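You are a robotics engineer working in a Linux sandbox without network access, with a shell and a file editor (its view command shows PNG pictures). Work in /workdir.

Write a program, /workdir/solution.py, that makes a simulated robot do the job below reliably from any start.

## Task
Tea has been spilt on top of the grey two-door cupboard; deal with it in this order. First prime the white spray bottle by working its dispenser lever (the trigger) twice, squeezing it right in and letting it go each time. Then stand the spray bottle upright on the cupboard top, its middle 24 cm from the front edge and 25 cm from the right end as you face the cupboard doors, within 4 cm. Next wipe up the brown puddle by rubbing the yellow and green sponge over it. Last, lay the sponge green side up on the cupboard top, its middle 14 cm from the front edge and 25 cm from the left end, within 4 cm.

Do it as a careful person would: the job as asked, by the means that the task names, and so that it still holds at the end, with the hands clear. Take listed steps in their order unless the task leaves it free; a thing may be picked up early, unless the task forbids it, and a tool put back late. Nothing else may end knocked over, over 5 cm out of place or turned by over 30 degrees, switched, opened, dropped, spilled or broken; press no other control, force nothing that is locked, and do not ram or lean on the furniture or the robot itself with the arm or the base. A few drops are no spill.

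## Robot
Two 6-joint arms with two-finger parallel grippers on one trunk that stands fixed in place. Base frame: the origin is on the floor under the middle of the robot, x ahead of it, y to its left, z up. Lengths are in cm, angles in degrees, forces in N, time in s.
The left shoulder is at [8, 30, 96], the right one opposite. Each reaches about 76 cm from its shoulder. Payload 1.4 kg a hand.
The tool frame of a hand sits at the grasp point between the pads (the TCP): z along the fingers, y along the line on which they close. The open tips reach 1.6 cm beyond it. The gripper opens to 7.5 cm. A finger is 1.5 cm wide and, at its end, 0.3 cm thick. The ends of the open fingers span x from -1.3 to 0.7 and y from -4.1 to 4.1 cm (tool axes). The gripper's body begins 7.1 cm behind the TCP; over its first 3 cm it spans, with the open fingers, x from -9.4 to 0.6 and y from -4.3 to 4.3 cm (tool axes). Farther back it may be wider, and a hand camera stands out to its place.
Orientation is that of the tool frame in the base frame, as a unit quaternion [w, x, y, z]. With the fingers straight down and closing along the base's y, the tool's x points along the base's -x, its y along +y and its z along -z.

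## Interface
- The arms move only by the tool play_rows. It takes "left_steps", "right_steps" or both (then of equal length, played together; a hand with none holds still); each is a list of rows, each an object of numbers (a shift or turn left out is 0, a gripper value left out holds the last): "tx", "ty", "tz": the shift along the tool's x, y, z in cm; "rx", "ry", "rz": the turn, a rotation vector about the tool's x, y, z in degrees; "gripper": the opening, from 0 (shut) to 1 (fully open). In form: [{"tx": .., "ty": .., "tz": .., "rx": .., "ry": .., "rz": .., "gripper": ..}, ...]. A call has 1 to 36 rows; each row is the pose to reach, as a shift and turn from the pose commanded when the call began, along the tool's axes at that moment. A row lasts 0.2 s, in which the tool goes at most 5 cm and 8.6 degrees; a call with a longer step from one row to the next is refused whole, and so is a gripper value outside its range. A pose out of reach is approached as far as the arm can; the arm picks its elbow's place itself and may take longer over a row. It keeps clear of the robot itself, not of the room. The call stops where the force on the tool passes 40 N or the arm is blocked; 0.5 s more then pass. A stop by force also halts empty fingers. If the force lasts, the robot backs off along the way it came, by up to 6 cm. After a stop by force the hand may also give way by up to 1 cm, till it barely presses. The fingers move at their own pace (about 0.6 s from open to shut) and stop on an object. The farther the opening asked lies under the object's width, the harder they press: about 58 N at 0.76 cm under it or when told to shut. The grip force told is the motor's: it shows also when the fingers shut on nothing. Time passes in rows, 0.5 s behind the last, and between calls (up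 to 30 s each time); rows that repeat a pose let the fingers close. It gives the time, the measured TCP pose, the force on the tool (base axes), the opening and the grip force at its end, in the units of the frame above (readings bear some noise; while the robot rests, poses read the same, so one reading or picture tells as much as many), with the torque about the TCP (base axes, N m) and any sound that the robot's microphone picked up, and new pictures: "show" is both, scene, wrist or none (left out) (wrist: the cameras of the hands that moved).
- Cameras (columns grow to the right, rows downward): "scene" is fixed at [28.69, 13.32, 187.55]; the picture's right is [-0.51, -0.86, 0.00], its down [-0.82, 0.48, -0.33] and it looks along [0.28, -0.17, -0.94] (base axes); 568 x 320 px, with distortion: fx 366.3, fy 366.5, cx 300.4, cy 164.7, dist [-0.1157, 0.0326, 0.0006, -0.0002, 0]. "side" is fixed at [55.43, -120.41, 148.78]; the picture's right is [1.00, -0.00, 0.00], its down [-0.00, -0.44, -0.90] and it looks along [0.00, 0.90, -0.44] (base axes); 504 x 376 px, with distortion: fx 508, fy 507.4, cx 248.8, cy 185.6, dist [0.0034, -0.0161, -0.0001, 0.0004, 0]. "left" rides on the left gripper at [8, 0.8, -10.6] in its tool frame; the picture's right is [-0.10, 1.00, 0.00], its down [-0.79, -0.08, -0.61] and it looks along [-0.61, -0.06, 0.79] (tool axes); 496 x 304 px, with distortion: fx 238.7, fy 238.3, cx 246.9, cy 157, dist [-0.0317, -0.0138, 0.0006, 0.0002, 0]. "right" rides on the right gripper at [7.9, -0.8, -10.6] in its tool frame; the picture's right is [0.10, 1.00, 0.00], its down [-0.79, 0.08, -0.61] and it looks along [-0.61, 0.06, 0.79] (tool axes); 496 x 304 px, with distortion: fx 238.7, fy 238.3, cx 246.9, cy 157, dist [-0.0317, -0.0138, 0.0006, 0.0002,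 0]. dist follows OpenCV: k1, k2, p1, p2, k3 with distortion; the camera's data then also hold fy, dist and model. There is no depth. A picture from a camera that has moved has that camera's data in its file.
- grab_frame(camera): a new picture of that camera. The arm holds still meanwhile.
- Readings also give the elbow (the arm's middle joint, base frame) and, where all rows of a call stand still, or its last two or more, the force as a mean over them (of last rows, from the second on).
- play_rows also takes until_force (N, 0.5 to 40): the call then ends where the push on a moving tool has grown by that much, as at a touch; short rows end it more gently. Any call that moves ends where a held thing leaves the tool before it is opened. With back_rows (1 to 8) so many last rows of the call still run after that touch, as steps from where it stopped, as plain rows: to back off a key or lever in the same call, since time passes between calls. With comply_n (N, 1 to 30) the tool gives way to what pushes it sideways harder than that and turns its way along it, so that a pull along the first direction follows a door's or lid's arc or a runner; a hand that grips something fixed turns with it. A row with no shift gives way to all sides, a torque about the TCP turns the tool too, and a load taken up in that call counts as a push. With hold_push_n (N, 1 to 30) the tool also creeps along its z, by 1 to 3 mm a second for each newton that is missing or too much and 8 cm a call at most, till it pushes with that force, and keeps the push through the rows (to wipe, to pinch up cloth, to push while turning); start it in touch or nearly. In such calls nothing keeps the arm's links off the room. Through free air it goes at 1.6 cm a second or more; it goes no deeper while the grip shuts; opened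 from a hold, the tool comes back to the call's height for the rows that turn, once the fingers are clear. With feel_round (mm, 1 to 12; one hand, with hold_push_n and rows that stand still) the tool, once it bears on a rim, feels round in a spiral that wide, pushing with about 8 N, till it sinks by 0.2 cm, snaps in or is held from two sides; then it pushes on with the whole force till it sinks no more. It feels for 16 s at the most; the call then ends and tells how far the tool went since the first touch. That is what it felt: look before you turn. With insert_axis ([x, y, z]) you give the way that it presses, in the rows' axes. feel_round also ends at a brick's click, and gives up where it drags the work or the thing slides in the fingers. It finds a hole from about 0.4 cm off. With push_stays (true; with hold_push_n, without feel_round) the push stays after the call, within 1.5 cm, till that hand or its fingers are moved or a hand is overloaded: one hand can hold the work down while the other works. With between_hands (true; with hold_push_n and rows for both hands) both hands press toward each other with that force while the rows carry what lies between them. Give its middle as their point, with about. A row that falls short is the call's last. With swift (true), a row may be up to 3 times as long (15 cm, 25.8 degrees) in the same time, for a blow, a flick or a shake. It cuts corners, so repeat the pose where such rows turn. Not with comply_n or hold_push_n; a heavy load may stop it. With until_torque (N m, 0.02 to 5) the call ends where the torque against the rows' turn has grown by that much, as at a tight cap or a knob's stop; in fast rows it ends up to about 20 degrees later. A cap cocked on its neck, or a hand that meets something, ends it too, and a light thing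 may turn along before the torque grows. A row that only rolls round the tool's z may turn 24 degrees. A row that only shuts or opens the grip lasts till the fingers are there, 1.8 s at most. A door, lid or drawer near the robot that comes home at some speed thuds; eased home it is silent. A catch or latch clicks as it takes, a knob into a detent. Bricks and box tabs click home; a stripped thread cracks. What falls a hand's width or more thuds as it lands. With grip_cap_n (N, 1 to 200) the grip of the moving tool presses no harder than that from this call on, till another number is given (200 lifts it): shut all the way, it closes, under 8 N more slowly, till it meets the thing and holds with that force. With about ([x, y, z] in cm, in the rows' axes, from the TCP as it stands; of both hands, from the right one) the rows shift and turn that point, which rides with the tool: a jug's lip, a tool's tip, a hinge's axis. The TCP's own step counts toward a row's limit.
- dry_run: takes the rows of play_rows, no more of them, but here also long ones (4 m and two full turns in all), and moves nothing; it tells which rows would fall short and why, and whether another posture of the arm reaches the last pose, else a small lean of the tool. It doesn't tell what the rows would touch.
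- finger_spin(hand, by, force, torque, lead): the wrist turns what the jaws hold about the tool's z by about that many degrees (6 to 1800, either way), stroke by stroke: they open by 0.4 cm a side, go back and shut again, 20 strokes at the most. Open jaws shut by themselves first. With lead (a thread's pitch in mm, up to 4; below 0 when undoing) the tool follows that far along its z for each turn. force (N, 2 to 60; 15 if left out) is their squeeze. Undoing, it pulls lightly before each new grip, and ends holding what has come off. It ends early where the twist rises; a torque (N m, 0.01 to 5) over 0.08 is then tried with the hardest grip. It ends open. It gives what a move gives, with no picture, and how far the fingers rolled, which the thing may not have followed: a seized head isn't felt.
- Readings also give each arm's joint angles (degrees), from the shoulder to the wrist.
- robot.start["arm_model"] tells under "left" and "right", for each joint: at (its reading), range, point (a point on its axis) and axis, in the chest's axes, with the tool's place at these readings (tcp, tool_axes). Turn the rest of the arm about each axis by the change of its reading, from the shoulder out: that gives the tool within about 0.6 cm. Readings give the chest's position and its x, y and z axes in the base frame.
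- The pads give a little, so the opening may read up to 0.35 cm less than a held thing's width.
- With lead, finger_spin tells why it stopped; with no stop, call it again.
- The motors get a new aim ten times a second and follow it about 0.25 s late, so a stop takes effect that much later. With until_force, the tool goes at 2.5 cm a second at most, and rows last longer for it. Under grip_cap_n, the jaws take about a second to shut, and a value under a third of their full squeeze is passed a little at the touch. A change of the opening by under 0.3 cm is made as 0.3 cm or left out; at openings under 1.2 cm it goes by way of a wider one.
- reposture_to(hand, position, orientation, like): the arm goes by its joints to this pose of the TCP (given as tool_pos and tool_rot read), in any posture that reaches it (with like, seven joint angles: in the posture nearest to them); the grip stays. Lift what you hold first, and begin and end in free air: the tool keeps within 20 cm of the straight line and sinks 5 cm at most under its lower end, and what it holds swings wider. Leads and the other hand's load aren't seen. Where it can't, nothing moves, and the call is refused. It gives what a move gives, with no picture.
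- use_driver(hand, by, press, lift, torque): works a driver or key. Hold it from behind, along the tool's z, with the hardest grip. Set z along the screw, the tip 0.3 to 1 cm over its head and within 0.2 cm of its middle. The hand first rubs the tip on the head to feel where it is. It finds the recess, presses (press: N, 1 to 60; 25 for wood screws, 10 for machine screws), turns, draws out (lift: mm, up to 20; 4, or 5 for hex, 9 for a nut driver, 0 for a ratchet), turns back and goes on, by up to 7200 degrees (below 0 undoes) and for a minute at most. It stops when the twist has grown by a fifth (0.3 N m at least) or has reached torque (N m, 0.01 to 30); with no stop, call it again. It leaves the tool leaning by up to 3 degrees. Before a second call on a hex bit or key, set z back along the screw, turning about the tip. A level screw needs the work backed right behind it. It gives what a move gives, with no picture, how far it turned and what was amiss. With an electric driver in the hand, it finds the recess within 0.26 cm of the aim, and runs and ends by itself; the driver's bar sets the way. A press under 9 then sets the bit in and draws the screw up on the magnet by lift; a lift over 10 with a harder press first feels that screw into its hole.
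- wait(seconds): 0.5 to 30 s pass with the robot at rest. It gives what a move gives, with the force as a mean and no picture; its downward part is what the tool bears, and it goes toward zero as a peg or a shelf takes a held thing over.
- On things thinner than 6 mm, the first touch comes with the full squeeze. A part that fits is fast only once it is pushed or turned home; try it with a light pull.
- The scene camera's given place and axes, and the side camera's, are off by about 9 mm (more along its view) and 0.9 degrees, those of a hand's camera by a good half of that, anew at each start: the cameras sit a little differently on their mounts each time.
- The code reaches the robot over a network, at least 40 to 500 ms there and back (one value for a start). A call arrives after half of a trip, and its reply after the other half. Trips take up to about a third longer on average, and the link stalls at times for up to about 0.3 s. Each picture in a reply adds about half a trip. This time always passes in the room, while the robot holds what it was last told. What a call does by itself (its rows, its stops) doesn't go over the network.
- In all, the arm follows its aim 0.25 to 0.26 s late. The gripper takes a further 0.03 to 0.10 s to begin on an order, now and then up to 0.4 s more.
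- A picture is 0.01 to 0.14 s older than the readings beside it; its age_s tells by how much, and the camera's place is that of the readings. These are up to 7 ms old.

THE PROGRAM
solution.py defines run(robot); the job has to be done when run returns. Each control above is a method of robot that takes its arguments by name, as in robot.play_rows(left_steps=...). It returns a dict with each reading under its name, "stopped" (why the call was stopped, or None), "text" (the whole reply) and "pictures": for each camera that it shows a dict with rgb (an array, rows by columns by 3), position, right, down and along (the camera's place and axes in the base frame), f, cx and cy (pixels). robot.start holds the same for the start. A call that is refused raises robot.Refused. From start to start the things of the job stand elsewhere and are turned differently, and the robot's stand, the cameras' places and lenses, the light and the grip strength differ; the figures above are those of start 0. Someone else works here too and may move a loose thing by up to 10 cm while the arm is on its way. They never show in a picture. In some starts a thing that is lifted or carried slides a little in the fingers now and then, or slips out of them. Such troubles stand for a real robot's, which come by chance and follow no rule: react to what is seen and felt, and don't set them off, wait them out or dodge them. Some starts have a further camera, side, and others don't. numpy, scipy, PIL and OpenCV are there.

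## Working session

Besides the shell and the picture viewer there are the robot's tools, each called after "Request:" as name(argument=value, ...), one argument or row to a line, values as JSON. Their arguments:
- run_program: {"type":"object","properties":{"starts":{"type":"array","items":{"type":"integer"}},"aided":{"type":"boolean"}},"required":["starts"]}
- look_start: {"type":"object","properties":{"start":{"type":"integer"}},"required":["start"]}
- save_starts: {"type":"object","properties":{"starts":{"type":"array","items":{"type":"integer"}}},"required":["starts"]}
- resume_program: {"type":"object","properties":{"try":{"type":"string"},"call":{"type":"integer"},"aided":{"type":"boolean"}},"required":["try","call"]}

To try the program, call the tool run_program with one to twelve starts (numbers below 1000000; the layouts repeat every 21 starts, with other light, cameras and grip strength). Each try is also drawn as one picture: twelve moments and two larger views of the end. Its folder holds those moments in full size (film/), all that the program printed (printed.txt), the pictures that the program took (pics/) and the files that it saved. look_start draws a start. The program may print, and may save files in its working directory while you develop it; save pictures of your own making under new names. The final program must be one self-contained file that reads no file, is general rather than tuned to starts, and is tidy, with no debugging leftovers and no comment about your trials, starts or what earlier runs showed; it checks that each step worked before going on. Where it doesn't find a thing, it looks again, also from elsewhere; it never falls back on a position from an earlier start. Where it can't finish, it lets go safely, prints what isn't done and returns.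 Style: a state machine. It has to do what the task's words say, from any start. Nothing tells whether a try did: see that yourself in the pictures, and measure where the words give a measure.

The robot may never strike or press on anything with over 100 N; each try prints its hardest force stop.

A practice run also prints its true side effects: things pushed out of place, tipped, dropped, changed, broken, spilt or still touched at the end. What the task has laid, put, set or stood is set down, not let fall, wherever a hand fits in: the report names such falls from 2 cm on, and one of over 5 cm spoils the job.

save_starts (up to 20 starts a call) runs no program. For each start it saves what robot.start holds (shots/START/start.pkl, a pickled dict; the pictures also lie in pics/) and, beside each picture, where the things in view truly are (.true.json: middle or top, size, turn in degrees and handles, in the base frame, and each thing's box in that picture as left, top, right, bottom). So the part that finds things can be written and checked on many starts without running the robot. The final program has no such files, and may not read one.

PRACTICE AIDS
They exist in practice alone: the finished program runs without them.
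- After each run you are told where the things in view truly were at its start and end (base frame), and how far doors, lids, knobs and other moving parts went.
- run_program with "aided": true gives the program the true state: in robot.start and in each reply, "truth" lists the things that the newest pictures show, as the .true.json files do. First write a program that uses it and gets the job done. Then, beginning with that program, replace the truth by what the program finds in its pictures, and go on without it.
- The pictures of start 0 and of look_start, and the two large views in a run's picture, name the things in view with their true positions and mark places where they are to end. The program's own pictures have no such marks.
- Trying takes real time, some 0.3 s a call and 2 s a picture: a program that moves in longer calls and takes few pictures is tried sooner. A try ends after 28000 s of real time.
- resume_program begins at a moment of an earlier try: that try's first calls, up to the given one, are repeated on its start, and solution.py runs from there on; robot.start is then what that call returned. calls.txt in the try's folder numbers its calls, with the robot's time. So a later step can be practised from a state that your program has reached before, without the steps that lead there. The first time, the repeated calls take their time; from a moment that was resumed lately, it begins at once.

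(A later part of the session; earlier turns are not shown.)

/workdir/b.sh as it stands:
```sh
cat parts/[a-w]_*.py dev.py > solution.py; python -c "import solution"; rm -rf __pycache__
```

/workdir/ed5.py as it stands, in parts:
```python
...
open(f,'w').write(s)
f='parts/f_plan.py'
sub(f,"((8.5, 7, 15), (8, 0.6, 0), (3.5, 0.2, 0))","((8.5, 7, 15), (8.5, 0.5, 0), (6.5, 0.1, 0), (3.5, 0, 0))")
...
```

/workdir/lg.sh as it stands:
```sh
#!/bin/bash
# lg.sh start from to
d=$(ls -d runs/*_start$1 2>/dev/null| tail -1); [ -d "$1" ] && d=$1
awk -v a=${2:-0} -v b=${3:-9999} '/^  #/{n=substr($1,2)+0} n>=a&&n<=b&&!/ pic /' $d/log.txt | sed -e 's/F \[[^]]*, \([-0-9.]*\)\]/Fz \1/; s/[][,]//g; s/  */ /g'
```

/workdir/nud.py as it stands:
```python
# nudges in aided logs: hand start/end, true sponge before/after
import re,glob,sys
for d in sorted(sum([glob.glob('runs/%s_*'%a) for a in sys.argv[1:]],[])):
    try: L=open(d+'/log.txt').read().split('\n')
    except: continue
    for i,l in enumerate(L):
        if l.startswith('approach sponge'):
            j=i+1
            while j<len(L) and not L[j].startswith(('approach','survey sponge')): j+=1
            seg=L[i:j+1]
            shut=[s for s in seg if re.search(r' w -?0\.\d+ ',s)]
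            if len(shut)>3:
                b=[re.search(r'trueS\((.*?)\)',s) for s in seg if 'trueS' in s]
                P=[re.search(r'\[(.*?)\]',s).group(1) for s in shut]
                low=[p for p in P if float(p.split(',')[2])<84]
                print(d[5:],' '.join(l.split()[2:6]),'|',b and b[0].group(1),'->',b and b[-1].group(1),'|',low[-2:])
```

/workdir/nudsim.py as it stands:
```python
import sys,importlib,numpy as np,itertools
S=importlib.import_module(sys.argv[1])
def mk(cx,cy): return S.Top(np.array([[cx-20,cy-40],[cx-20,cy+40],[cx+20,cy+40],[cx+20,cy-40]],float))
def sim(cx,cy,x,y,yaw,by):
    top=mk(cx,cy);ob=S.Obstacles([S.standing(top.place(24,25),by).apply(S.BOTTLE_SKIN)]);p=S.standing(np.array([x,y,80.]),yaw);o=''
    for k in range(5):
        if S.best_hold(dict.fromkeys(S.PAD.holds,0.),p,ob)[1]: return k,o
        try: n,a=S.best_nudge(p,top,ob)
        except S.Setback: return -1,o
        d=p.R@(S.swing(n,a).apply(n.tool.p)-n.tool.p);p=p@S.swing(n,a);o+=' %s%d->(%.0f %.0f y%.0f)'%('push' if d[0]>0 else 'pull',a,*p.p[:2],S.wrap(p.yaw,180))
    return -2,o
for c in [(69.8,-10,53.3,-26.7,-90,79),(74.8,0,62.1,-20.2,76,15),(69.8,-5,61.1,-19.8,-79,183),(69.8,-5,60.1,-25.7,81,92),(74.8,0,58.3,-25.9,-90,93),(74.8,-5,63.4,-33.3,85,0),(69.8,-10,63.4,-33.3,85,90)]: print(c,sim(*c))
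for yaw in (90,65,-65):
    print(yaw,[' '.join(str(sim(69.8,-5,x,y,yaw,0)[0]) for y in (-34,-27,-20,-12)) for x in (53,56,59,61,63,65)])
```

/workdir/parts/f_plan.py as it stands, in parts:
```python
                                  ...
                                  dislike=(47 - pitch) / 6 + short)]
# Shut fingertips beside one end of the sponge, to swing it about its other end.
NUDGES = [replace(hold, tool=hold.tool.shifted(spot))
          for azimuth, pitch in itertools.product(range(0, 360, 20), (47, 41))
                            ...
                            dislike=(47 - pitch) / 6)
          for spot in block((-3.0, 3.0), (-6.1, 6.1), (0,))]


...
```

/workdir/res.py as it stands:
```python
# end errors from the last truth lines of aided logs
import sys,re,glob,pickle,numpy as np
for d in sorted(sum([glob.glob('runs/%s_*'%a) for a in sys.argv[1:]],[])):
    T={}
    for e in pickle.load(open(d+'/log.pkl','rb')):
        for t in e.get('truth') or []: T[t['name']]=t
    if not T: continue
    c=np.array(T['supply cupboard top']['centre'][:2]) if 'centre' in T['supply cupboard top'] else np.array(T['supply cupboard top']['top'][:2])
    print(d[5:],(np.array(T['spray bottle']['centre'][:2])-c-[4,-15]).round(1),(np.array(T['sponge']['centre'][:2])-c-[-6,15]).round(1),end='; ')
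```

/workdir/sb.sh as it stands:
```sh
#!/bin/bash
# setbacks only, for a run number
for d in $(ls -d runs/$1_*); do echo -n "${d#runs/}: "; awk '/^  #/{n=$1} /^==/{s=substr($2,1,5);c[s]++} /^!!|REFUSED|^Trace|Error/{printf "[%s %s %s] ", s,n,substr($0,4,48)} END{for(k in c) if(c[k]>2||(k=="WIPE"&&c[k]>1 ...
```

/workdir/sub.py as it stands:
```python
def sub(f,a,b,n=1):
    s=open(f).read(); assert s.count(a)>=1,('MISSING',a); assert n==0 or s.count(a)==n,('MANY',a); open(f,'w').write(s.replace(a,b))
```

Request:
run_program(
  starts=[141421,49,700012,28,30,51,40,25,2020,23,41,5551],
  aided=true,
)

```text
start 141421: the program ran to its end; ended at 331 s after 210 calls; force stops 0; side effects: none; picture: runs/030_start141421/film.png
truly, at the start (base frame, cm): spray bottle trigger middle [57.9, 7.4, 102.5], turned to -0.0 degrees (shut 0.0, open 20.0); spray bottle middle [59.0, 10.9, 93.5], turned 72.0 degrees; supply cupboard top top [69.8, -5.0, 80.0], turned -90.0 degrees; sponge middle [61.1, -19.8, 81.6]; mug middle [78.0, -38.0, 84.7], turned 180.0 degrees; filled water bottle middle [82.8, 30.0, 91.0], turned -180.0 degrees
truly, at the end (base frame, cm): spray bottle trigger middle [70.4, -20.1, 102.5], turned to -0.0 degrees (shut 0.0, open 20.0); spray bottle middle [74.1, -20.1, 93.5], turned 1.0 degrees; supply cupboard top top [69.8, -5.0, 80.0], turned -90.0 degrees; sponge middle [64.5, 10.8, 81.6]; bottle cap middle [82.8, 30.0, 101.6], turned 180.0 degrees
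truly, parts that move: spray bottle trigger turns from 0 (shut) to 20 (open) degrees: -0 at the start, -0 to 20 on the way, -0 at the end; right supply cupboard door turns from 0 (shut) to 108 (open) degrees: 0 at the start, 0 to 0 on the way, 0 at the end; left supply cupboard door turns from 0 (shut) to 108 (open) degrees: 0 at the start, 0 to 0 on the way, 0 at the end

start 49: the program ran to its end; ended at 279 s after 215 calls; force stops 0; side effects: none; picture: runs/030_start49/film.png
truly, at the start (base frame, cm): spray bottle trigger middle [57.9, 7.4, 102.5], turned to -0.0 degrees (shut 0.0, open 20.0); spray bottle middle [59.0, 10.9, 93.5], turned 72.0 degrees; supply cupboard top top [69.8, -5.0, 80.0], turned -90.0 degrees; sponge middle [61.1, -19.8, 81.6]; mug middle [78.0, -38.0, 84.7], turned 180.0 degrees; filled water bottle middle [82.8, 30.0, 91.0], turned -180.0 degrees
truly, at the end (base frame, cm): spray bottle trigger middle [70.8, -21.0, 102.5], turned to -0.0 degrees (shut 0.0, open 20.0); spray bottle middle [74.4, -20.0, 93.5], turned 16.0 degrees; supply cupboard top top [69.8, -5.0, 80.0], turned -90.0 degrees; sponge middle [64.4, 9.8, 81.6]; bottle cap middle [82.8, 30.0, 101.6], turned 180.0 degrees
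truly, parts that move: spray bottle trigger turns from 0 (shut) to 20 (open) degrees: -0 at the start, -0 to 20 on the way, -0 at the end; right supply cupboard door turns from 0 (shut) to 108 (open) degrees: 0 at the start, 0 to 0 on the way, 0 at the end; left supply cupboard door turns from 0 (shut) to 108 (open) degrees: 0 at the start, 0 to 0 on the way, 0 at the end

start 700012: the program ran to its end; ended at 401 s after 243 calls; force stops 0; side effects: none; picture: runs/030_start700012/film.png
truly, at the start (base frame, cm): spray bottle trigger middle [65.5, 3.1, 102.5], turned to -0.0 degrees (shut 0.0, open 20.0); spray bottle middle [63.2, 5.9, 93.5], turned 130.0 degrees; supply cupboard top top [74.8, -10.0, 80.0], turned -90.0 degrees; sponge middle [63.4, -33.3, 81.6]
truly, at the end (base frame, cm): spray bottle trigger middle [81.2, -28.0, 102.5], turned to -0.0 degrees (shut 0.0, open 20.0); spray bottle middle [80.1, -24.5, 93.5], turned 107.0 degrees; supply cupboard top top [74.8, -10.0, 80.0], turned -90.0 degrees; sponge middle [69.2, 4.7, 81.6]
truly, parts that move: spray bottle trigger turns from 0 (shut) to 20 (open) degrees: -0 at the start, -0 to 20 on the way, -0 at the end; right supply cupboard door turns from 0 (shut) to 108 (open) degrees: 0 at the start, 0 to 0 on the way, 0 at the end; left supply cupboard door turns from 0 (shut) to 108 (open) degrees: 0 at the start, 0 to 0 on the way, 0 at the end

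start 28: the program ran to its end; ended at 284 s after 195 calls; force stops 0; side effects: none; picture: runs/030_start28/film.png
truly, at the start (base frame, cm): spray bottle trigger middle [57.9, 7.4, 102.5], turned to -0.0 degrees (shut 0.0, open 20.0); spray bottle middle [59.0, 10.9, 93.5], turned 72.0 degrees; supply cupboard top top [69.8, -5.0, 80.0], turned -90.0 degrees; sponge middle [61.1, -19.8, 81.6]; mug middle [78.0, -38.0, 84.7], turned 180.0 degrees; filled water bottle middle [82.8, 30.0, 91.0], turned -180.0 degrees
truly, at the end (base frame, cm): spray bottle trigger middle [69.1, -20.4, 102.5], turned to -0.0 degrees (shut 0.0, open 20.0); spray bottle middle [72.8, -20.6, 93.5], turned -3.0 degrees; supply cupboard top top [69.8, -5.0, 80.0], turned -90.0 degrees; sponge middle [64.5, 9.6, 81.6]; bottle cap middle [82.8, 30.0, 101.6], turned 180.0 degrees
truly, parts that move: spray bottle trigger turns from 0 (shut) to 20 (open) degrees: -0 at the start, -0 to 20 on the way, -0 at the end; right supply cupboard door turns from 0 (shut) to 108 (open) degrees: 0 at the start, 0 to 0 on the way, 0 at the end; left supply cupboard door turns from 0 (shut) to 108 (open) degrees: 0 at the start, 0 to 0 on the way, 0 at the end

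start 30: the program ran to its end; ended at 307 s after 193 calls; force stops 0; side effects: none; picture: runs/030_start30/film.png
truly, at the start (base frame, cm): spray bottle trigger middle [60.8, 17.0, 102.5], turned to -0.0 degrees (shut 0.0, open 20.0); spray bottle middle [60.3, 13.3, 93.5], turned -98.0 degrees; supply cupboard top top [69.8, -5.0, 80.0], turned -90.0 degrees; sponge middle [60.1, -25.7, 81.6]; mug middle [78.0, -38.0, 84.7], turned 180.0 degrees; filled water bottle middle [82.8, 30.0, 91.0], turned -180.0 degrees
truly, at the end (base frame, cm): spray bottle trigger middle [74.0, -15.4, 102.5], turned to -0.0 degrees (shut 0.0, open 20.0); spray bottle middle [74.1, -19.1, 93.5], turned -88.0 degrees; supply cupboard top top [69.8, -5.0, 80.0], turned -90.0 degrees; sponge middle [64.0, 9.8, 81.6]; bottle cap middle [82.8, 30.0, 101.6], turned 180.0 degrees; mug middle [78.0, -38.0, 84.7], turned 180.0 degrees
truly, parts that move: spray bottle trigger turns from 0 (shut) to 20 (open) degrees: -0 at the start, -0 to 20 on the way, -0 at the end; right supply cupboard door turns from 0 (shut) to 108 (open) degrees: 0 at the start, 0 to 0 on the way, 0 at the end; left supply cupboard door turns from 0 (shut) to 108 (open) degrees: 0 at the start, 0 to 0 on the way, 0 at the end

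start 51: the program ran to its end; ended at 278 s after 200 calls; force stops 0; side effects: none; picture: runs/030_start51/film.png
truly, at the start (base frame, cm): spray bottle trigger middle [60.8, 17.0, 102.5], turned to -0.0 degrees (shut 0.0, open 20.0); spray bottle middle [60.3, 13.3, 93.5], turned -98.0 degrees; supply cupboard top top [69.8, -5.0, 80.0], turned -90.0 degrees; sponge middle [60.1, -25.7, 81.6]; mug middle [78.0, -38.0, 84.7], turned 180.0 degrees; filled water bottle middle [82.8, 30.0, 91.0], turned -180.0 degrees
truly, at the end (base frame, cm): spray bottle trigger middle [74.1, -15.3, 102.5], turned to -0.0 degrees (shut 0.0, open 20.0); spray bottle middle [74.1, -19.0, 93.5], turned -91.0 degrees; supply cupboard top top [69.8, -5.0, 80.0], turned -90.0 degrees; sponge middle [64.2, 9.7, 81.6]; bottle cap middle [82.8, 30.0, 101.6], turned 180.0 degrees; mug middle [78.0, -38.0, 84.7], turned 180.0 degrees
truly, parts that move: spray bottle trigger turns from 0 (shut) to 20 (open) degrees: -0 at the start, -0 to 20 on the way, -0 at the end; right supply cupboard door turns from 0 (shut) to 108 (open) degrees: 0 at the start, 0 to 0 on the way, 0 at the end; left supply cupboard door turns from 0 (shut) to 108 (open) degrees: 0 at the start, 0 to 0 on the way, 0 at the end

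start 40: the program ran to its end; ended at 305 s after 236 calls; force stops 0; side effects: none; picture: runs/030_start40/film.png
truly, at the start (base frame, cm): spray bottle trigger middle [65.5, 3.1, 102.5], turned to -0.0 degrees (shut 0.0, open 20.0); spray bottle middle [63.2, 5.9, 93.5], turned 130.0 degrees; supply cupboard top top [74.8, -10.0, 80.0], turned -90.0 degrees; sponge middle [63.4, -33.3, 81.6]
truly, at the end (base frame, cm): spray bottle trigger middle [81.7, -28.9, 102.5], turned to -0.0 degrees (shut 0.0, open 20.0); spray bottle middle [80.8, -25.3, 93.5], turned 104.0 degrees; supply cupboard top top [74.8, -10.0, 80.0], turned -90.0 degrees; sponge middle [68.6, 4.6, 81.6]
truly, parts that move: spray bottle trigger turns from 0 (shut) to 20 (open) degrees: -0 at the start, -0 to 20 on the way, -0 at the end; right supply cupboard door turns from 0 (shut) to 108 (open) degrees: 0 at the start, 0 to 0 on the way, 0 at the end; left supply cupboard door turns from 0 (shut) to 108 (open) degrees: 0 at the start, 0 to 0 on the way, 0 at the end

start 25: the program ran to its end; ended at 380 s after 273 calls; force stops 0; side effects: none; picture: runs/030_start25/film.png
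truly, at the start (base frame, cm): spray bottle trigger middle [64.9, 17.5, 102.5], turned to -0.0 degrees (shut 0.0, open 20.0); spray bottle middle [62.4, 14.9, 93.5], turned -134.0 degrees; supply cupboard top top [74.8, 0.0, 80.0], turned -90.0 degrees; sponge middle [62.1, -20.2, 81.6]; mug middle [83.0, -33.0, 84.7], turned 180.0 degrees
truly, at the end (base frame, cm): spray bottle trigger middle [82.4, -13.4, 102.5], turned to -0.0 degrees (shut 0.0, open 20.0); spray bottle middle [78.8, -13.6, 93.5], turned -176.0 degrees; supply cupboard top top [74.8, 0.0, 80.0], turned -90.0 degrees; sponge middle [69.4, 13.5, 81.6]
truly, parts that move: spray bottle trigger turns from 0 (shut) to 20 (open) degrees: -0 at the start, -0 to 20 on the way, -0 at the end; right supply cupboard door turns from 0 (shut) to 108 (open) degrees: 0 at the start, 0 to 0 on the way, 0 at the end; left supply cupboard door turns from 0 (shut) to 108 (open) degrees: 0 at the start, 0 to 0 on the way, 0 at the end

start 2020: the program ran to its end; ended at 288 s after 205 calls; force stops 0; side effects: none; picture: runs/030_start2020/film.png
truly, at the start (base frame, cm): spray bottle trigger middle [64.9, 17.5, 102.5], turned to -0.0 degrees (shut 0.0, open 20.0); spray bottle middle [62.4, 14.9, 93.5], turned -134.0 degrees; supply cupboard top top [74.8, 0.0, 80.0], turned -90.0 degrees; sponge middle [62.1, -20.2, 81.6]; mug middle [83.0, -33.0, 84.7], turned 180.0 degrees
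truly, at the end (base frame, cm): spray bottle trigger middle [83.3, -13.8, 102.5], turned to -0.0 degrees (shut 0.0, open 20.0); spray bottle middle [79.7, -14.7, 93.5], turned -165.0 degrees; supply cupboard top top [74.8, 0.0, 80.0], turned -90.0 degrees; sponge middle [69.7, 14.9, 81.6]
truly, parts that move: spray bottle trigger turns from 0 (shut) to 20 (open) degrees: -0 at the start, -0 to 20 on the way, -0 at the end; right supply cupboard door turns from 0 (shut) to 108 (open) degrees: 0 at the start, 0 to 0 on the way, 0 at the end; left supply cupboard door turns from 0 (shut) to 108 (open) degrees: 0 at the start, 0 to 0 on the way, 0 at the end

start 23: the program ran to its end; ended at 259 s after 188 calls; force stops 0; side effects: none; picture: runs/030_start23/film.png
truly, at the start (base frame, cm): spray bottle trigger middle [57.0, 10.3, 102.5], turned to -0.0 degrees (shut 0.0, open 20.0); spray bottle middle [58.8, 7.1, 93.5], turned -61.0 degrees; supply cupboard top top [69.8, -10.0, 80.0], turned -90.0 degrees; sponge middle [53.3, -26.7, 81.6]; mug middle [78.0, -43.0, 84.7], turned 180.0 degrees; filled water bottle middle [82.8, 25.0, 91.0], turned -180.0 degrees
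truly, at the end (base frame, cm): spray bottle trigger middle [75.6, -20.4, 102.5], turned to -0.0 degrees (shut 0.0, open 20.0); spray bottle middle [74.8, -24.0, 93.5], turned -103.0 degrees; supply cupboard top top [69.8, -10.0, 80.0], turned -90.0 degrees; sponge middle [64.3, 3.6, 81.6]; bottle cap middle [82.8, 25.0, 101.6], turned 180.0 degrees
truly, parts that move: spray bottle trigger turns from 0 (shut) to 20 (open) degrees: -0 at the start, -0 to 20 on the way, -0 at the end; right supply cupboard door turns from 0 (shut) to 108 (open) degrees: 0 at the start, 0 to 0 on the way, 0 at the end; left supply cupboard door turns from 0 (shut) to 108 (open) degrees: 0 at the start, 0 to 0 on the way, 0 at the end

start 41: the program ran to its end; ended at 306 s after 210 calls; force stops 0; side effects: none; picture: runs/030_start41/film.png
truly, at the start (base frame, cm): spray bottle trigger middle [58.0, 20.7, 102.5], turned to -0.0 degrees (shut 0.0, open 20.0); spray bottle middle [59.5, 17.3, 93.5], turned -66.0 degrees; supply cupboard top top [74.8, 0.0, 80.0], turned -90.0 degrees; sponge middle [58.3, -25.9, 81.6]; mug middle [83.0, -33.0, 84.7], turned 180.0 degrees
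truly, at the end (base frame, cm): spray bottle trigger middle [80.5, -11.0, 102.5], turned to -0.0 degrees (shut 0.0, open 20.0); spray bottle middle [80.8, -14.6, 93.5], turned -86.0 degrees; supply cupboard top top [74.8, 0.0, 80.0], turned -90.0 degrees; sponge middle [69.1, 14.5, 81.6]
truly, parts that move: spray bottle trigger turns from 0 (shut) to 20 (open) degrees: -0 at the start, -0 to 20 on the way, -0 at the end; right supply cupboard door turns from 0 (shut) to 108 (open) degrees: 0 at the start, 0 to 0 on the way, 0 at the end; left supply cupboard door turns from 0 (shut) to 108 (open) degrees: 0 at the start, 0 to 0 on the way, 0 at the end

start 5551: the program ran to its end; ended at 298 s after 201 calls; force stops 0; side effects: none; picture: runs/030_start5551/film.png
truly, at the start (base frame, cm): spray bottle trigger middle [57.9, 7.4, 102.5], turned to -0.0 degrees (shut 0.0, open 20.0); spray bottle middle [59.0, 10.9, 93.5], turned 72.0 degrees; supply cupboard top top [69.8, -5.0, 80.0], turned -90.0 degrees; sponge middle [61.1, -19.8, 81.6]; mug middle [78.0, -38.0, 84.7], turned 180.0 degrees; filled water bottle middle [82.8, 30.0, 91.0], turned -180.0 degrees
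truly, at the end (base frame, cm): spray bottle trigger middle [70.7, -20.3, 102.5], turned to -0.0 degrees (shut 0.0, open 20.0); spray bottle middle [74.4, -20.5, 93.5], turned -4.0 degrees; supply cupboard top top [69.8, -5.0, 80.0], turned -90.0 degrees; sponge middle [64.3, 10.3, 81.6]; bottle cap middle [82.8, 30.0, 101.6], turned 180.0 degrees
truly, parts that move: spray bottle trigger turns from 0 (shut) to 20 (open) degrees: -0 at the start, -0 to 20 on the way, -0 at the end; right supply cupboard door turns from 0 (shut) to 108 (open) degrees: 0 at the start, 0 to 0 on the way, 0 at the end; left supply cupboard door turns from 0 (shut) to 108 (open) degrees: 0 at the start, 0 to 0 on the way, 0 at the end
```

```bash
cd /workdir && python nud.py 030 | sed -e 's/ 81.6 top83.2//g'; ./sb.sh 030; python res.py 030; cat runs/030_*/printed.txt
```

```text
030_start141421 right psi-100 az1 pitch47 | 61.1 -19.8 y-79 -> 58.0 -20.8 y-14 | ['66.83, -15.87, 82.39', '58.77, -15.79, 81.37']
030_start2020 right psi-60 az16 pitch47 | 62.1 -20.2 y76 -> 65.6 -22.5 y10 | ['56.97, -15.85, 81.8', '66.99, -17.61, 82.77']
030_start23 right psi-80 az10 pitch47 | 53.3 -26.7 y-90 -> 57.0 -27.8 y13 | ['47.4, -23.85, 82.63', '57.34, -23.67, 82.57']
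030_start25 right psi-60 az20 pitch47 | 62.1 -20.2 y76 -> 65.7 -22.7 y10 | ['57.13, -15.6, 82.19', '66.91, -17.65, 82.52']
030_start28 right psi-100 az-0 pitch41 | 61.1 -19.8 y-79 -> 57.8 -20.7 y-5 | ['66.9, -15.99, 81.73', '58.94, -15.92, 81.3']
030_start30 right psi-80 az2 pitch47 | 60.1 -25.7 y81 -> 63.8 -27.4 y9 | ['54.7, -21.75, 82.93', '64.67, -23.19, 83.05']
030_start40 right psi-80 az5 pitch47 | 63.4 -33.3 y85 -> 67.4 -34.8 y10 | ['58.22, -29.84, 83.54']
030_start41 right psi-80 az10 pitch47 | 58.3 -25.9 y-90 -> 62.1 -27.4 y12 | ['52.56, -22.75, 82.97', '62.65, -23.03, 83.0']
030_start49 right psi-100 az-0 pitch41 | 61.1 -19.8 y-79 -> 53.8 -21.4 y-88 | ['68.21, -21.85, 81.89', '60.24, -24.08, 81.28']
030_start49 right psi-80 az12 pitch47 | 53.8 -21.4 y-88 -> 57.6 -22.4 y20 | ['47.66, -18.87, 82.19', '57.84, -18.32, 82.4']
030_start51 right psi-80 az1 pitch47 | 60.1 -25.7 y81 -> 63.9 -27.7 y8 | ['54.99, -21.69, 82.92', '64.79, -23.42, 83.01']
030_start5551 right psi-100 az2 pitch47 | 61.1 -19.8 y-79 -> 57.3 -21.2 y-19 | ['66.92, -15.9, 82.27', '58.71, -16.17, 81.38']
030_start700012 right psi-80 az5 pitch47 | 63.4 -33.3 y85 -> 67.4 -34.9 y11 | ['58.29, -29.74, 83.49', '68.03, -30.97, 83.72']
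030_start25: [PRIME #11 the spray bottle is not where it was] [STAND #59 the spray bottle has slid in the fingers] [WIPE #117 the hand can't follow] WIPE*2 LAY_S*3 STAND*3 
030_start40: [PRIME #18 the spray bottle may have been moved] 
030_start700012: [WIPE #121 the sponge is not in the fingers] WIPE*2 
030_start141421 [ 0.3 -0.1] [0.7 0.8]; 030_start2020 [0.9 0.3] [ 0.9 -0.1]; 030_start23 [1. 1.] [ 0.5 -1.4]; 030_start25 [0.  1.4] [ 0.6 -1.5]; 030_start28 [-1.  -0.6] [ 0.7 -0.4]; 030_start30 [0.3 0.9] [ 0.2 -0.2]; 030_start40 [ 2.  -0.3] [-0.2 -0.4]; 030_start41 [2.  0.4] [ 0.3 -0.5]; 030_start49 [0.6 0. ] [ 0.6 -0.2]; 030_start51 [0.3 1. ] [ 0.4 -0.3]; 030_start5551 [ 0.6 -0.5] [0.5 0.3]; 030_start700012 [1.3 0.5] [ 0.4 -0.3]; 
```

```bash
cd /workdir && python - <<'E'
from sub import sub
f='parts/f_plan.py'
sub(f,"# Shut fingertips beside one end of the sponge, to swing it about its other end.\n","# Shut fingertips beside one end of the sponge, to swing it about its other end. The fingers\n# slant so that they meet it nearer to that end than to its middle.\n")
sub(f,"(-6.1, 6.1), (0,))]","(-6.1, 6.1), (0,))\n          if np.prod(hold.tool.R[:2, 2] * spot[:2]) < 0.01]")
E
cat parts/[a-w]_*.py > cand.py; python nudsim.py cand; ./lg.sh runs/030_start25 105 135 | cut -c1-190; echo; ./lg.sh runs/030_start700012 103 145 | cut -c1-190
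```

```text
(69.8, -10, 53.3, -26.7, -90, 79) (1, ' push55->(57 -29 y35)')
(74.8, 0, 62.1, -20.2, 76, 15) (1, ' push55->(66 -23 y21)')
(69.8, -5, 61.1, -19.8, -79, 183) (1, ' pull40->(58 -19 y61)')
(69.8, -5, 60.1, -25.7, 81, 92) (1, ' push55->(64 -28 y26)')
(74.8, 0, 58.3, -25.9, -90, 93) (1, ' push55->(62 -28 y35)')
(74.8, -5, 63.4, -33.3, 85, 0) (1, ' push55->(67 -36 y30)')
(69.8, -10, 63.4, -33.3, 85, 90) (1, ' pull55->(60 -31 y30)')
90 ['1 1 0 0', '1 1 1 1', '1 1 1 1', '1 1 1 1', '1 1 1 1', '1 1 1 1']
65 ['0 0 0 0', '0 0 0 0', '0 0 0 0', '1 0 0 0', '1 1 0 0', '1 1 1 1']
-65 ['0 0 0 0', '0 0 1 0', '0 0 1 0', '0 1 1 1', '1 1 1 1', '1 1 2 1']
 #105 t136.1 R n5 77.16 -11.78 99.1 az16 p-6 Fz -1.5 w 2.97 54.0 
near spray bottle (77.4 -11.4 79.7 y15) trueB(77.9 -11.9 foot79.9 y9 t2) trueS(62.1 -20.2 81.6 top83.2 y76)
 #106 t137.4 R n2 77.15 -11.81 99.18 az16 p-6 Fz -0.8 w 3.56 0.7 
 #107 t138.6 R n2 77.18 -11.79 99.3 az16 p-7 Fz -0.3 w 4.98 0.1 
 #108 t141.0 R n9 66.62 -14.73 98.68 az16 p-6 Fz -1.9 w 4.98 0.2 
 #109 t144.2 R n12 41.0 -35.91 108.04 az0 p-0 Fz -1.1 w 4.98 0.1 
 #110 t145.4 R n2 40.9 -35.88 107.99 az0 p0 Fz 0.1 w 7.49 0.0 
== STAND_BOTTLE
 quality 0.73 (76.9 -9.5 80.0 y8)
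survey spray bottle (76.9 -9.5 80.0 y8) shift -2.99 5.41 top 73.75 2.52 trueB(78.5 -11.5 foot80.0 y12 t0) trueS(62.1 -20.2 81.6 top83.2 y76)
== FIND_TEA
 quality 0.74 (76.9 -9.5 80.0 y8)
survey spray bottle (76.9 -9.5 80.0 y8) shift -2.99 5.41 top 73.75 2.52 trueB(78.5 -11.5 foot80.0 y12 t0) trueS(62.1 -20.2 81.6 top83.2 y76)
survey sponge (61.0 -16.5 80.0 y74) shift -2.99 5.41 top 73.75 2.52 trueB(78.5 -11.5 foot80.0 y12 t0) trueS(62.1 -20.2 81.6 top83.2 y76)
tea 33.0@65.80.4
== WIPE
survey sponge (61.0 -16.5 80.0 y74) shift -2.99 5.41 top 73.75 2.52 trueB(78.5 -11.5 foot80.0 y12 t0) trueS(62.1 -20.2 81.6 top83.2 y76)
approach sponge right psi0 az74 pitch41 lean0 slack3.8
 #116 t151.1 R n16 58.06 -26.74 89.66 az74 p56 Fz 1.0 w 7.49 0.0 
near sponge (62.2 -19.9 79.3 y80) trueB(78.5 -11.5 foot80.0 y12 t0) trueS(62.1 -20.2 81.6 top83.2 y76)
!! the hand can't follow
 #118 t153.8 R n9 54.99 -37.39 89.8 az74 p56 Fz -2.6 w 7.49 0.1 
 #119 t157.7 R n16 40.94 -35.95 108.1 az0 p-0 Fz 3.1 w 7.49 0.2 
== WIPE
survey sponge (61.0 -16.5 80.0 y74) shift -2.99 5.41 top 73.75 2.52 trueB(78.5 -11.5 foot80.0 y12 t0) trueS(62.1 -20.2 81.6 top83.2 y76)
approach sponge right psi-60 az20 pitch47 lean0 slack12.9
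 #121 t161.1 R n12 54.55 -22.64 89.62 az20 p62 Fz -1.5 w 7.49 0.1 
near sponge (62.2 -19.9 79.7 y80) trueB(78.5 -11.5 foot80.0 y12 t0) trueS(62.1 -20.2 81.6 top83.2 y76)
 #123 t162.8 R n4 54.54 -22.23 89.0 az14 p62 Fz -1.2 w 7.49 0.1 
near sponge (62.1 -19.9 79.9 y80) trueB(78.5 -11.5 foot80.0 y12 t0) trueS(62.1 -20.2 81.6 top83.2 y76)
 #125 t164.7 R n2 54.62 -22.1 89.02 az13 p62 Fz -0.5 w 0.0 39.9 
 #126 t166.9 R n8 57.15 -15.81 86.52 az16 p47 Fz 1.9 w 0.0 40.0 
 #127 t168.3 R n4 57.08 -15.64 86.28 az16 p47 Fz 1.7 w 0.0 40.4 
 #128 t169.9 R n5 57.13 -15.6 82.19 az16 p47 Fz 1.4 w 0.0 40.0 
 #129 t173.6 R n15 66.91 -17.65 82.52 az16 p47 Fz 0.5 w 0.0 40.1 
 #130 t175.6 R n7 64.9 -17.33 86.82 az16 p48 Fz -1.0 w 0.0 39.8 
 #131 t178.2 R n10 54.28 -20.33 88.63 az16 p48 Fz 0.1 w 0.0 40.1 
 #132 t180.9 R n10 40.91 -35.94 108.02 az0 p-0 Fz 0.0 w 0.0 39.4 
 #133 t182.3 R n2 40.91 -35.92 108.02 az0 p-0 Fz 1.4 w 7.49 0.0 
survey sponge (65.6 -22.4 80.0 y8) shift -1.83 1.95 top 74.9 -0.94 trueB(78.5 -11.5 foot80.0 y12 t0) trueS(65.7 -22.7 81.6 top83.2 y10)
approach sponge right psi0 az8 pitch41 lean0 slack10.6
 #135 t185.3 R n11 54.96 -23.82 89.43 az7 p56 Fz 0.4 w 7.49 0.1 

 #103 t165.0 R n4 58.91 -36.5 83.67 az10 p42 Fz -2.2 w 7.5 0.0 
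 #104 t166.8 R n4 59.56 -36.8 84.37 az9 p40 Fz -1.4 w 7.5 0.0 
near sponge (67.2 -35.5 80.7 y9) trueB(80.1 -24.5 foot80.0 y-73 t0) trueS(67.4 -34.9 81.6 top83.2 y11)
 #106 t169.1 R n4 58.66 -36.74 83.29 az10 p41 Fz 0.2 w 7.5 0.0 
 #107 t170.7 R n4 58.91 -36.85 83.79 az10 p41 Fz -1.7 w 7.5 0.1 
near sponge (67.1 -35.5 80.9 y9) trueB(80.1 -24.5 foot80.0 y-73 t0) trueS(67.4 -34.9 81.6 top83.2 y11)
 #109 t173.0 R n4 60.74 -36.6 83.7 az9 p41 Fz 0.7 w 7.5 0.1 
 #110 t174.7 R n4 60.78 -36.6 83.55 az10 p41 Fz 1.0 w 7.5 0.1 
near sponge (67.1 -35.2 80.7 y9) trueB(80.1 -24.5 foot80.0 y-73 t0) trueS(67.4 -34.9 81.6 top83.2 y11)
 #112 t177.1 R n4 60.67 -36.3 83.1 az9 p41 Fz 1.8 w 7.5 0.0 
near sponge (67.2 -35.2 80.8 y9) trueB(80.1 -24.5 foot80.0 y-73 t0) trueS(67.4 -34.9 81.6 top83.2 y11)
 #114 t179.6 R n5 63.68 -35.76 83.23 az9 p41 Fz 1.3 w 7.5 0.0 
near sponge (67.1 -35.1 80.7 y9) trueB(80.1 -24.5 foot80.0 y-73 t0) trueS(67.4 -34.9 81.6 top83.2 y11)
 quality 0.91 (79.5 -24.4 80.0 y-71)
survey spray bottle (79.5 -24.4 80.0 y-71) shift -0.55 -1.06 top 74.43 -9.81 trueB(80.1 -24.5 foot80.0 y-73 t0) trueS(67.4 -34.9 81.6 top83.2 y11)
 #117 t183.1 R n5 67.19 -35.01 83.12 az10 p41 Fz 0.3 w 7.5 0.0 
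 #118 t184.7 R n2 67.36 -35.04 83.28 az9 p41 Fz 1.0 w 3.53 9.3 
HELD 0.26 0.1 -1.58 yaw1 tiltNone 83.4 w 3.53
rim 0.6
 #120 t187.2 R n5 67.22 -35.06 84.82 az10 p41 Fz -2.6 w 3.53 8.2 
 #121 t188.9 R n4 67.57 -35.08 85.43 az10 p40 Fz -2.1 w 4.31 2.5 
!! the sponge is not in the fingers
 #122 t191.6 R n9 67.86 -35.05 83.67 az9 p39 Fz 2.6 w 3.53 9.1 
 #123 t193.6 R n6 67.72 -35.03 83.51 az10 p40 Fz 1.9 w 3.53 8.4 
 #124 t195.5 R n5 67.92 -35.1 83.91 az10 p40 Fz -1.3 w 3.53 8.5 
near sponge (67.7 -35.2 80.6 y9) trueB(80.1 -24.5 foot80.0 y-73 t0) trueS(68.2 -34.9 81.9 top83.8 y10)
 #125 t197.0 R n2 68.03 -35.04 83.96 az9 p39 Fz 0.1 w 4.23 6.4 
 #126 t198.5 R n2 68.0 -35.03 83.94 az9 p40 Fz -0.6 w 7.5 0.0 
draw_off
draw (68.2 -35.0 80.5 y9) trueB(80.1 -24.5 foot80.0 y-73 t0) trueS(68.4 -34.9 81.6 top83.2 y11)
 #128 t200.8 R n4 68.0 -35.06 83.92 az9 p40 Fz 0.4 w 7.5 0.2 
 #129 t202.9 R n6 67.88 -34.98 86.23 az9 p40 Fz -3.4 w 7.5 0.1 
 quality 0.92 (68.4 -35.0 80.2 y9)
draw (68.6 -34.9 80.2 y9) trueB(80.1 -24.5 foot80.0 y-73 t0) trueS(68.4 -34.9 81.6 top83.2 y11)
drawn
 #131 t206.7 R n10 57.02 -36.69 88.56 az9 p41 Fz -0.9 w 7.5 0.1 
 #132 t209.4 R n9 41.05 -35.92 108.07 az0 p0 Fz 3.0 w 7.5 0.1 
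== WIPE
survey sponge (68.0 -35.1 80.0 y-169) shift -0.55 -1.06 top 74.43 -9.81 trueB(80.1 -24.5 foot80.0 y-73 t0) trueS(68.4 -34.9 81.6 top83.2 y11)
approach sponge right psi0 az9 pitch41 lean0 slack6.2
 #134 t213.2 R n11 59.3 -36.55 89.66 az9 p56 Fz -1.5 w 7.5 0.1 
near sponge (68.6 -35.2 80.8 y10) trueB(80.1 -24.5 foot80.0 y-73 t0) trueS(68.4 -34.9 81.6 top83.2 y11)
 #136 t215.5 R n4 60.21 -36.74 90.08 az10 p56 Fz -1.8 w 7.5 0.1 
near sponge (68.5 -35.5 80.9 y9) trueB(80.1 -24.5 foot80.0 y-73 t0) trueS(68.4 -34.9 81.6 top83.2 y11)
 #138 t218.4 R n7 60.08 -36.84 83.01 az10 p42 Fz 0.3 w 7.5 0.1 
 #139 t220.1 R n4 60.17 -36.77 83.95 az9 p41 Fz -2.0 w 7.5 0.0 
near sponge (68.1 -35.5 80.9 y9) trueB(80.1 -24.5 foot80.0 y-73 t0) trueS(68.4 -34.9 81.6 top83.2 y11)
 #141 t222.4 R n4 61.74 -36.48 84.0 az9 p41 Fz 1.3 w 7.5 0.1 
 #142 t224.1 R n4 61.92 -36.52 83.63 az9 p41 Fz -0.6 w 7.5 0.1 
near sponge (68.1 -35.3 80.7 y9) trueB(80.1 -24.5 foot80.0 y-73 t0) trueS(68.4 -34.9 81.6 top83.2 y11)
 #144 t226.4 R n4 61.52 -36.27 83.01 az9 p41 Fz 0.2 w 7.5 0.0 
near sponge (68.1 -35.2 80.9 y9) trueB(80.1 -24.5 foot80.0 y-73 t0) trueS(68.4 -34.9 81.6 top83.2 y11)
```

```bash
cd /workdir && sh b.sh
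```

```text
(no output)
```

Request:
run_program(
  starts=[49],
  aided=true,
)

```text
start 49: the program ran to its end; ended at 263 s after 206 calls; force stops 0; side effects: none; picture: runs/031_start49/film.png
truly, at the start (base frame, cm): spray bottle trigger middle [57.9, 7.4, 102.5], turned to -0.0 degrees (shut 0.0, open 20.0); spray bottle middle [59.0, 10.9, 93.5], turned 72.0 degrees; supply cupboard top top [69.8, -5.0, 80.0], turned -90.0 degrees; sponge middle [61.1, -19.8, 81.6]; mug middle [78.0, -38.0, 84.7], turned 180.0 degrees; filled water bottle middle [82.8, 30.0, 91.0], turned -180.0 degrees
truly, at the end (base frame, cm): spray bottle trigger middle [70.4, -19.3, 102.5], turned to -0.0 degrees (shut 0.0, open 20.0); spray bottle middle [74.0, -19.5, 93.5], turned -2.0 degrees; supply cupboard top top [69.8, -5.0, 80.0], turned -90.0 degrees; sponge middle [64.5, 10.0, 81.6]; bottle cap middle [82.8, 30.0, 101.6], turned 180.0 degrees
truly, parts that move: spray bottle trigger turns from 0 (shut) to 20 (open) degrees: -0 at the start, -0 to 20 on the way, -0 at the end; right supply cupboard door turns from 0 (shut) to 108 (open) degrees: 0 at the start, 0 to 0 on the way, 0 at the end; left supply cupboard door turns from 0 (shut) to 108 (open) degrees: 0 at the start, 0 to 0 on the way, 0 at the end
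```

```bash
cd /workdir && python nud.py 031; ./sb.sh 031; cat parts/[a-w]_*.py > solution.py; python -m py_compile solution.py; rm -rf __pycache__; diff final_025.py solution.py; awk 'length>100' solution.py
```

```text
031_start49 right psi-80 az21 pitch41 | 61.1 -19.8 81.6 top83.2 y-79 -> 57.6 -20.0 81.6 top83.2 y22 | ['67.85, -21.29, 81.75', '60.62, -24.26, 81.39']
862c862,863
< # Shut fingertips beside one end of the sponge, to swing it about its other end.
---
> # Shut fingertips beside one end of the sponge, to swing it about its other end. The fingers
> # slant so that they meet it nearer to that end than to its middle.
865c866
<           for hold in holds((0, 0, 2.6), azimuth, 0, SPONGE_STATIONS[:1], pitch,
---
>           for hold in holds((0, 0, 2.6), azimuth, -0.5, SPONGE_STATIONS[:1], pitch,
867c868,869
<           for spot in block((-3.0, 3.0), (-5.6, 5.6), (0,))]
---
>           for spot in block((-3.0, 3.0), (-6.1, 6.1), (0,))
>           if np.prod(hold.tool.R[:2, 2] * spot[:2]) < 0.01]
876a879,883
> def touch_point(nudge, angle):
>     """Where the hand bears on the sponge when a nudge has turned it through an angle."""
>     return swing(nudge, angle).apply(nudge.tool.p * [1, 0.73, 1])
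> 
> 
962c969,970
<     """The nudge and angle that leave the sponge lengthwise before a hand, well on the top."""
---
>     """The nudge and angle that leave the sponge lengthwise before a hand. It has to stay well on
>     the top even if the fingers drag it along instead of swinging it."""
965c973,974
<         if top.inset(end.p) < min(5.0, top.inset(place.p)):
---
>         dragged = place.apply(touch_point(nudge, angle) - touch_point(nudge, 0))
>         if top.inset([end.p, dragged]).min() < min(5.0, top.inset(place.p)):
1298c1307
<         arm.move(*[Pose((place @ swing(nudge, turn)).apply(nudge.tool.p * [1, 0.75, 1]), start.R)
---
>         arm.move(*[Pose(place.apply(touch_point(nudge, turn)), start.R)
```

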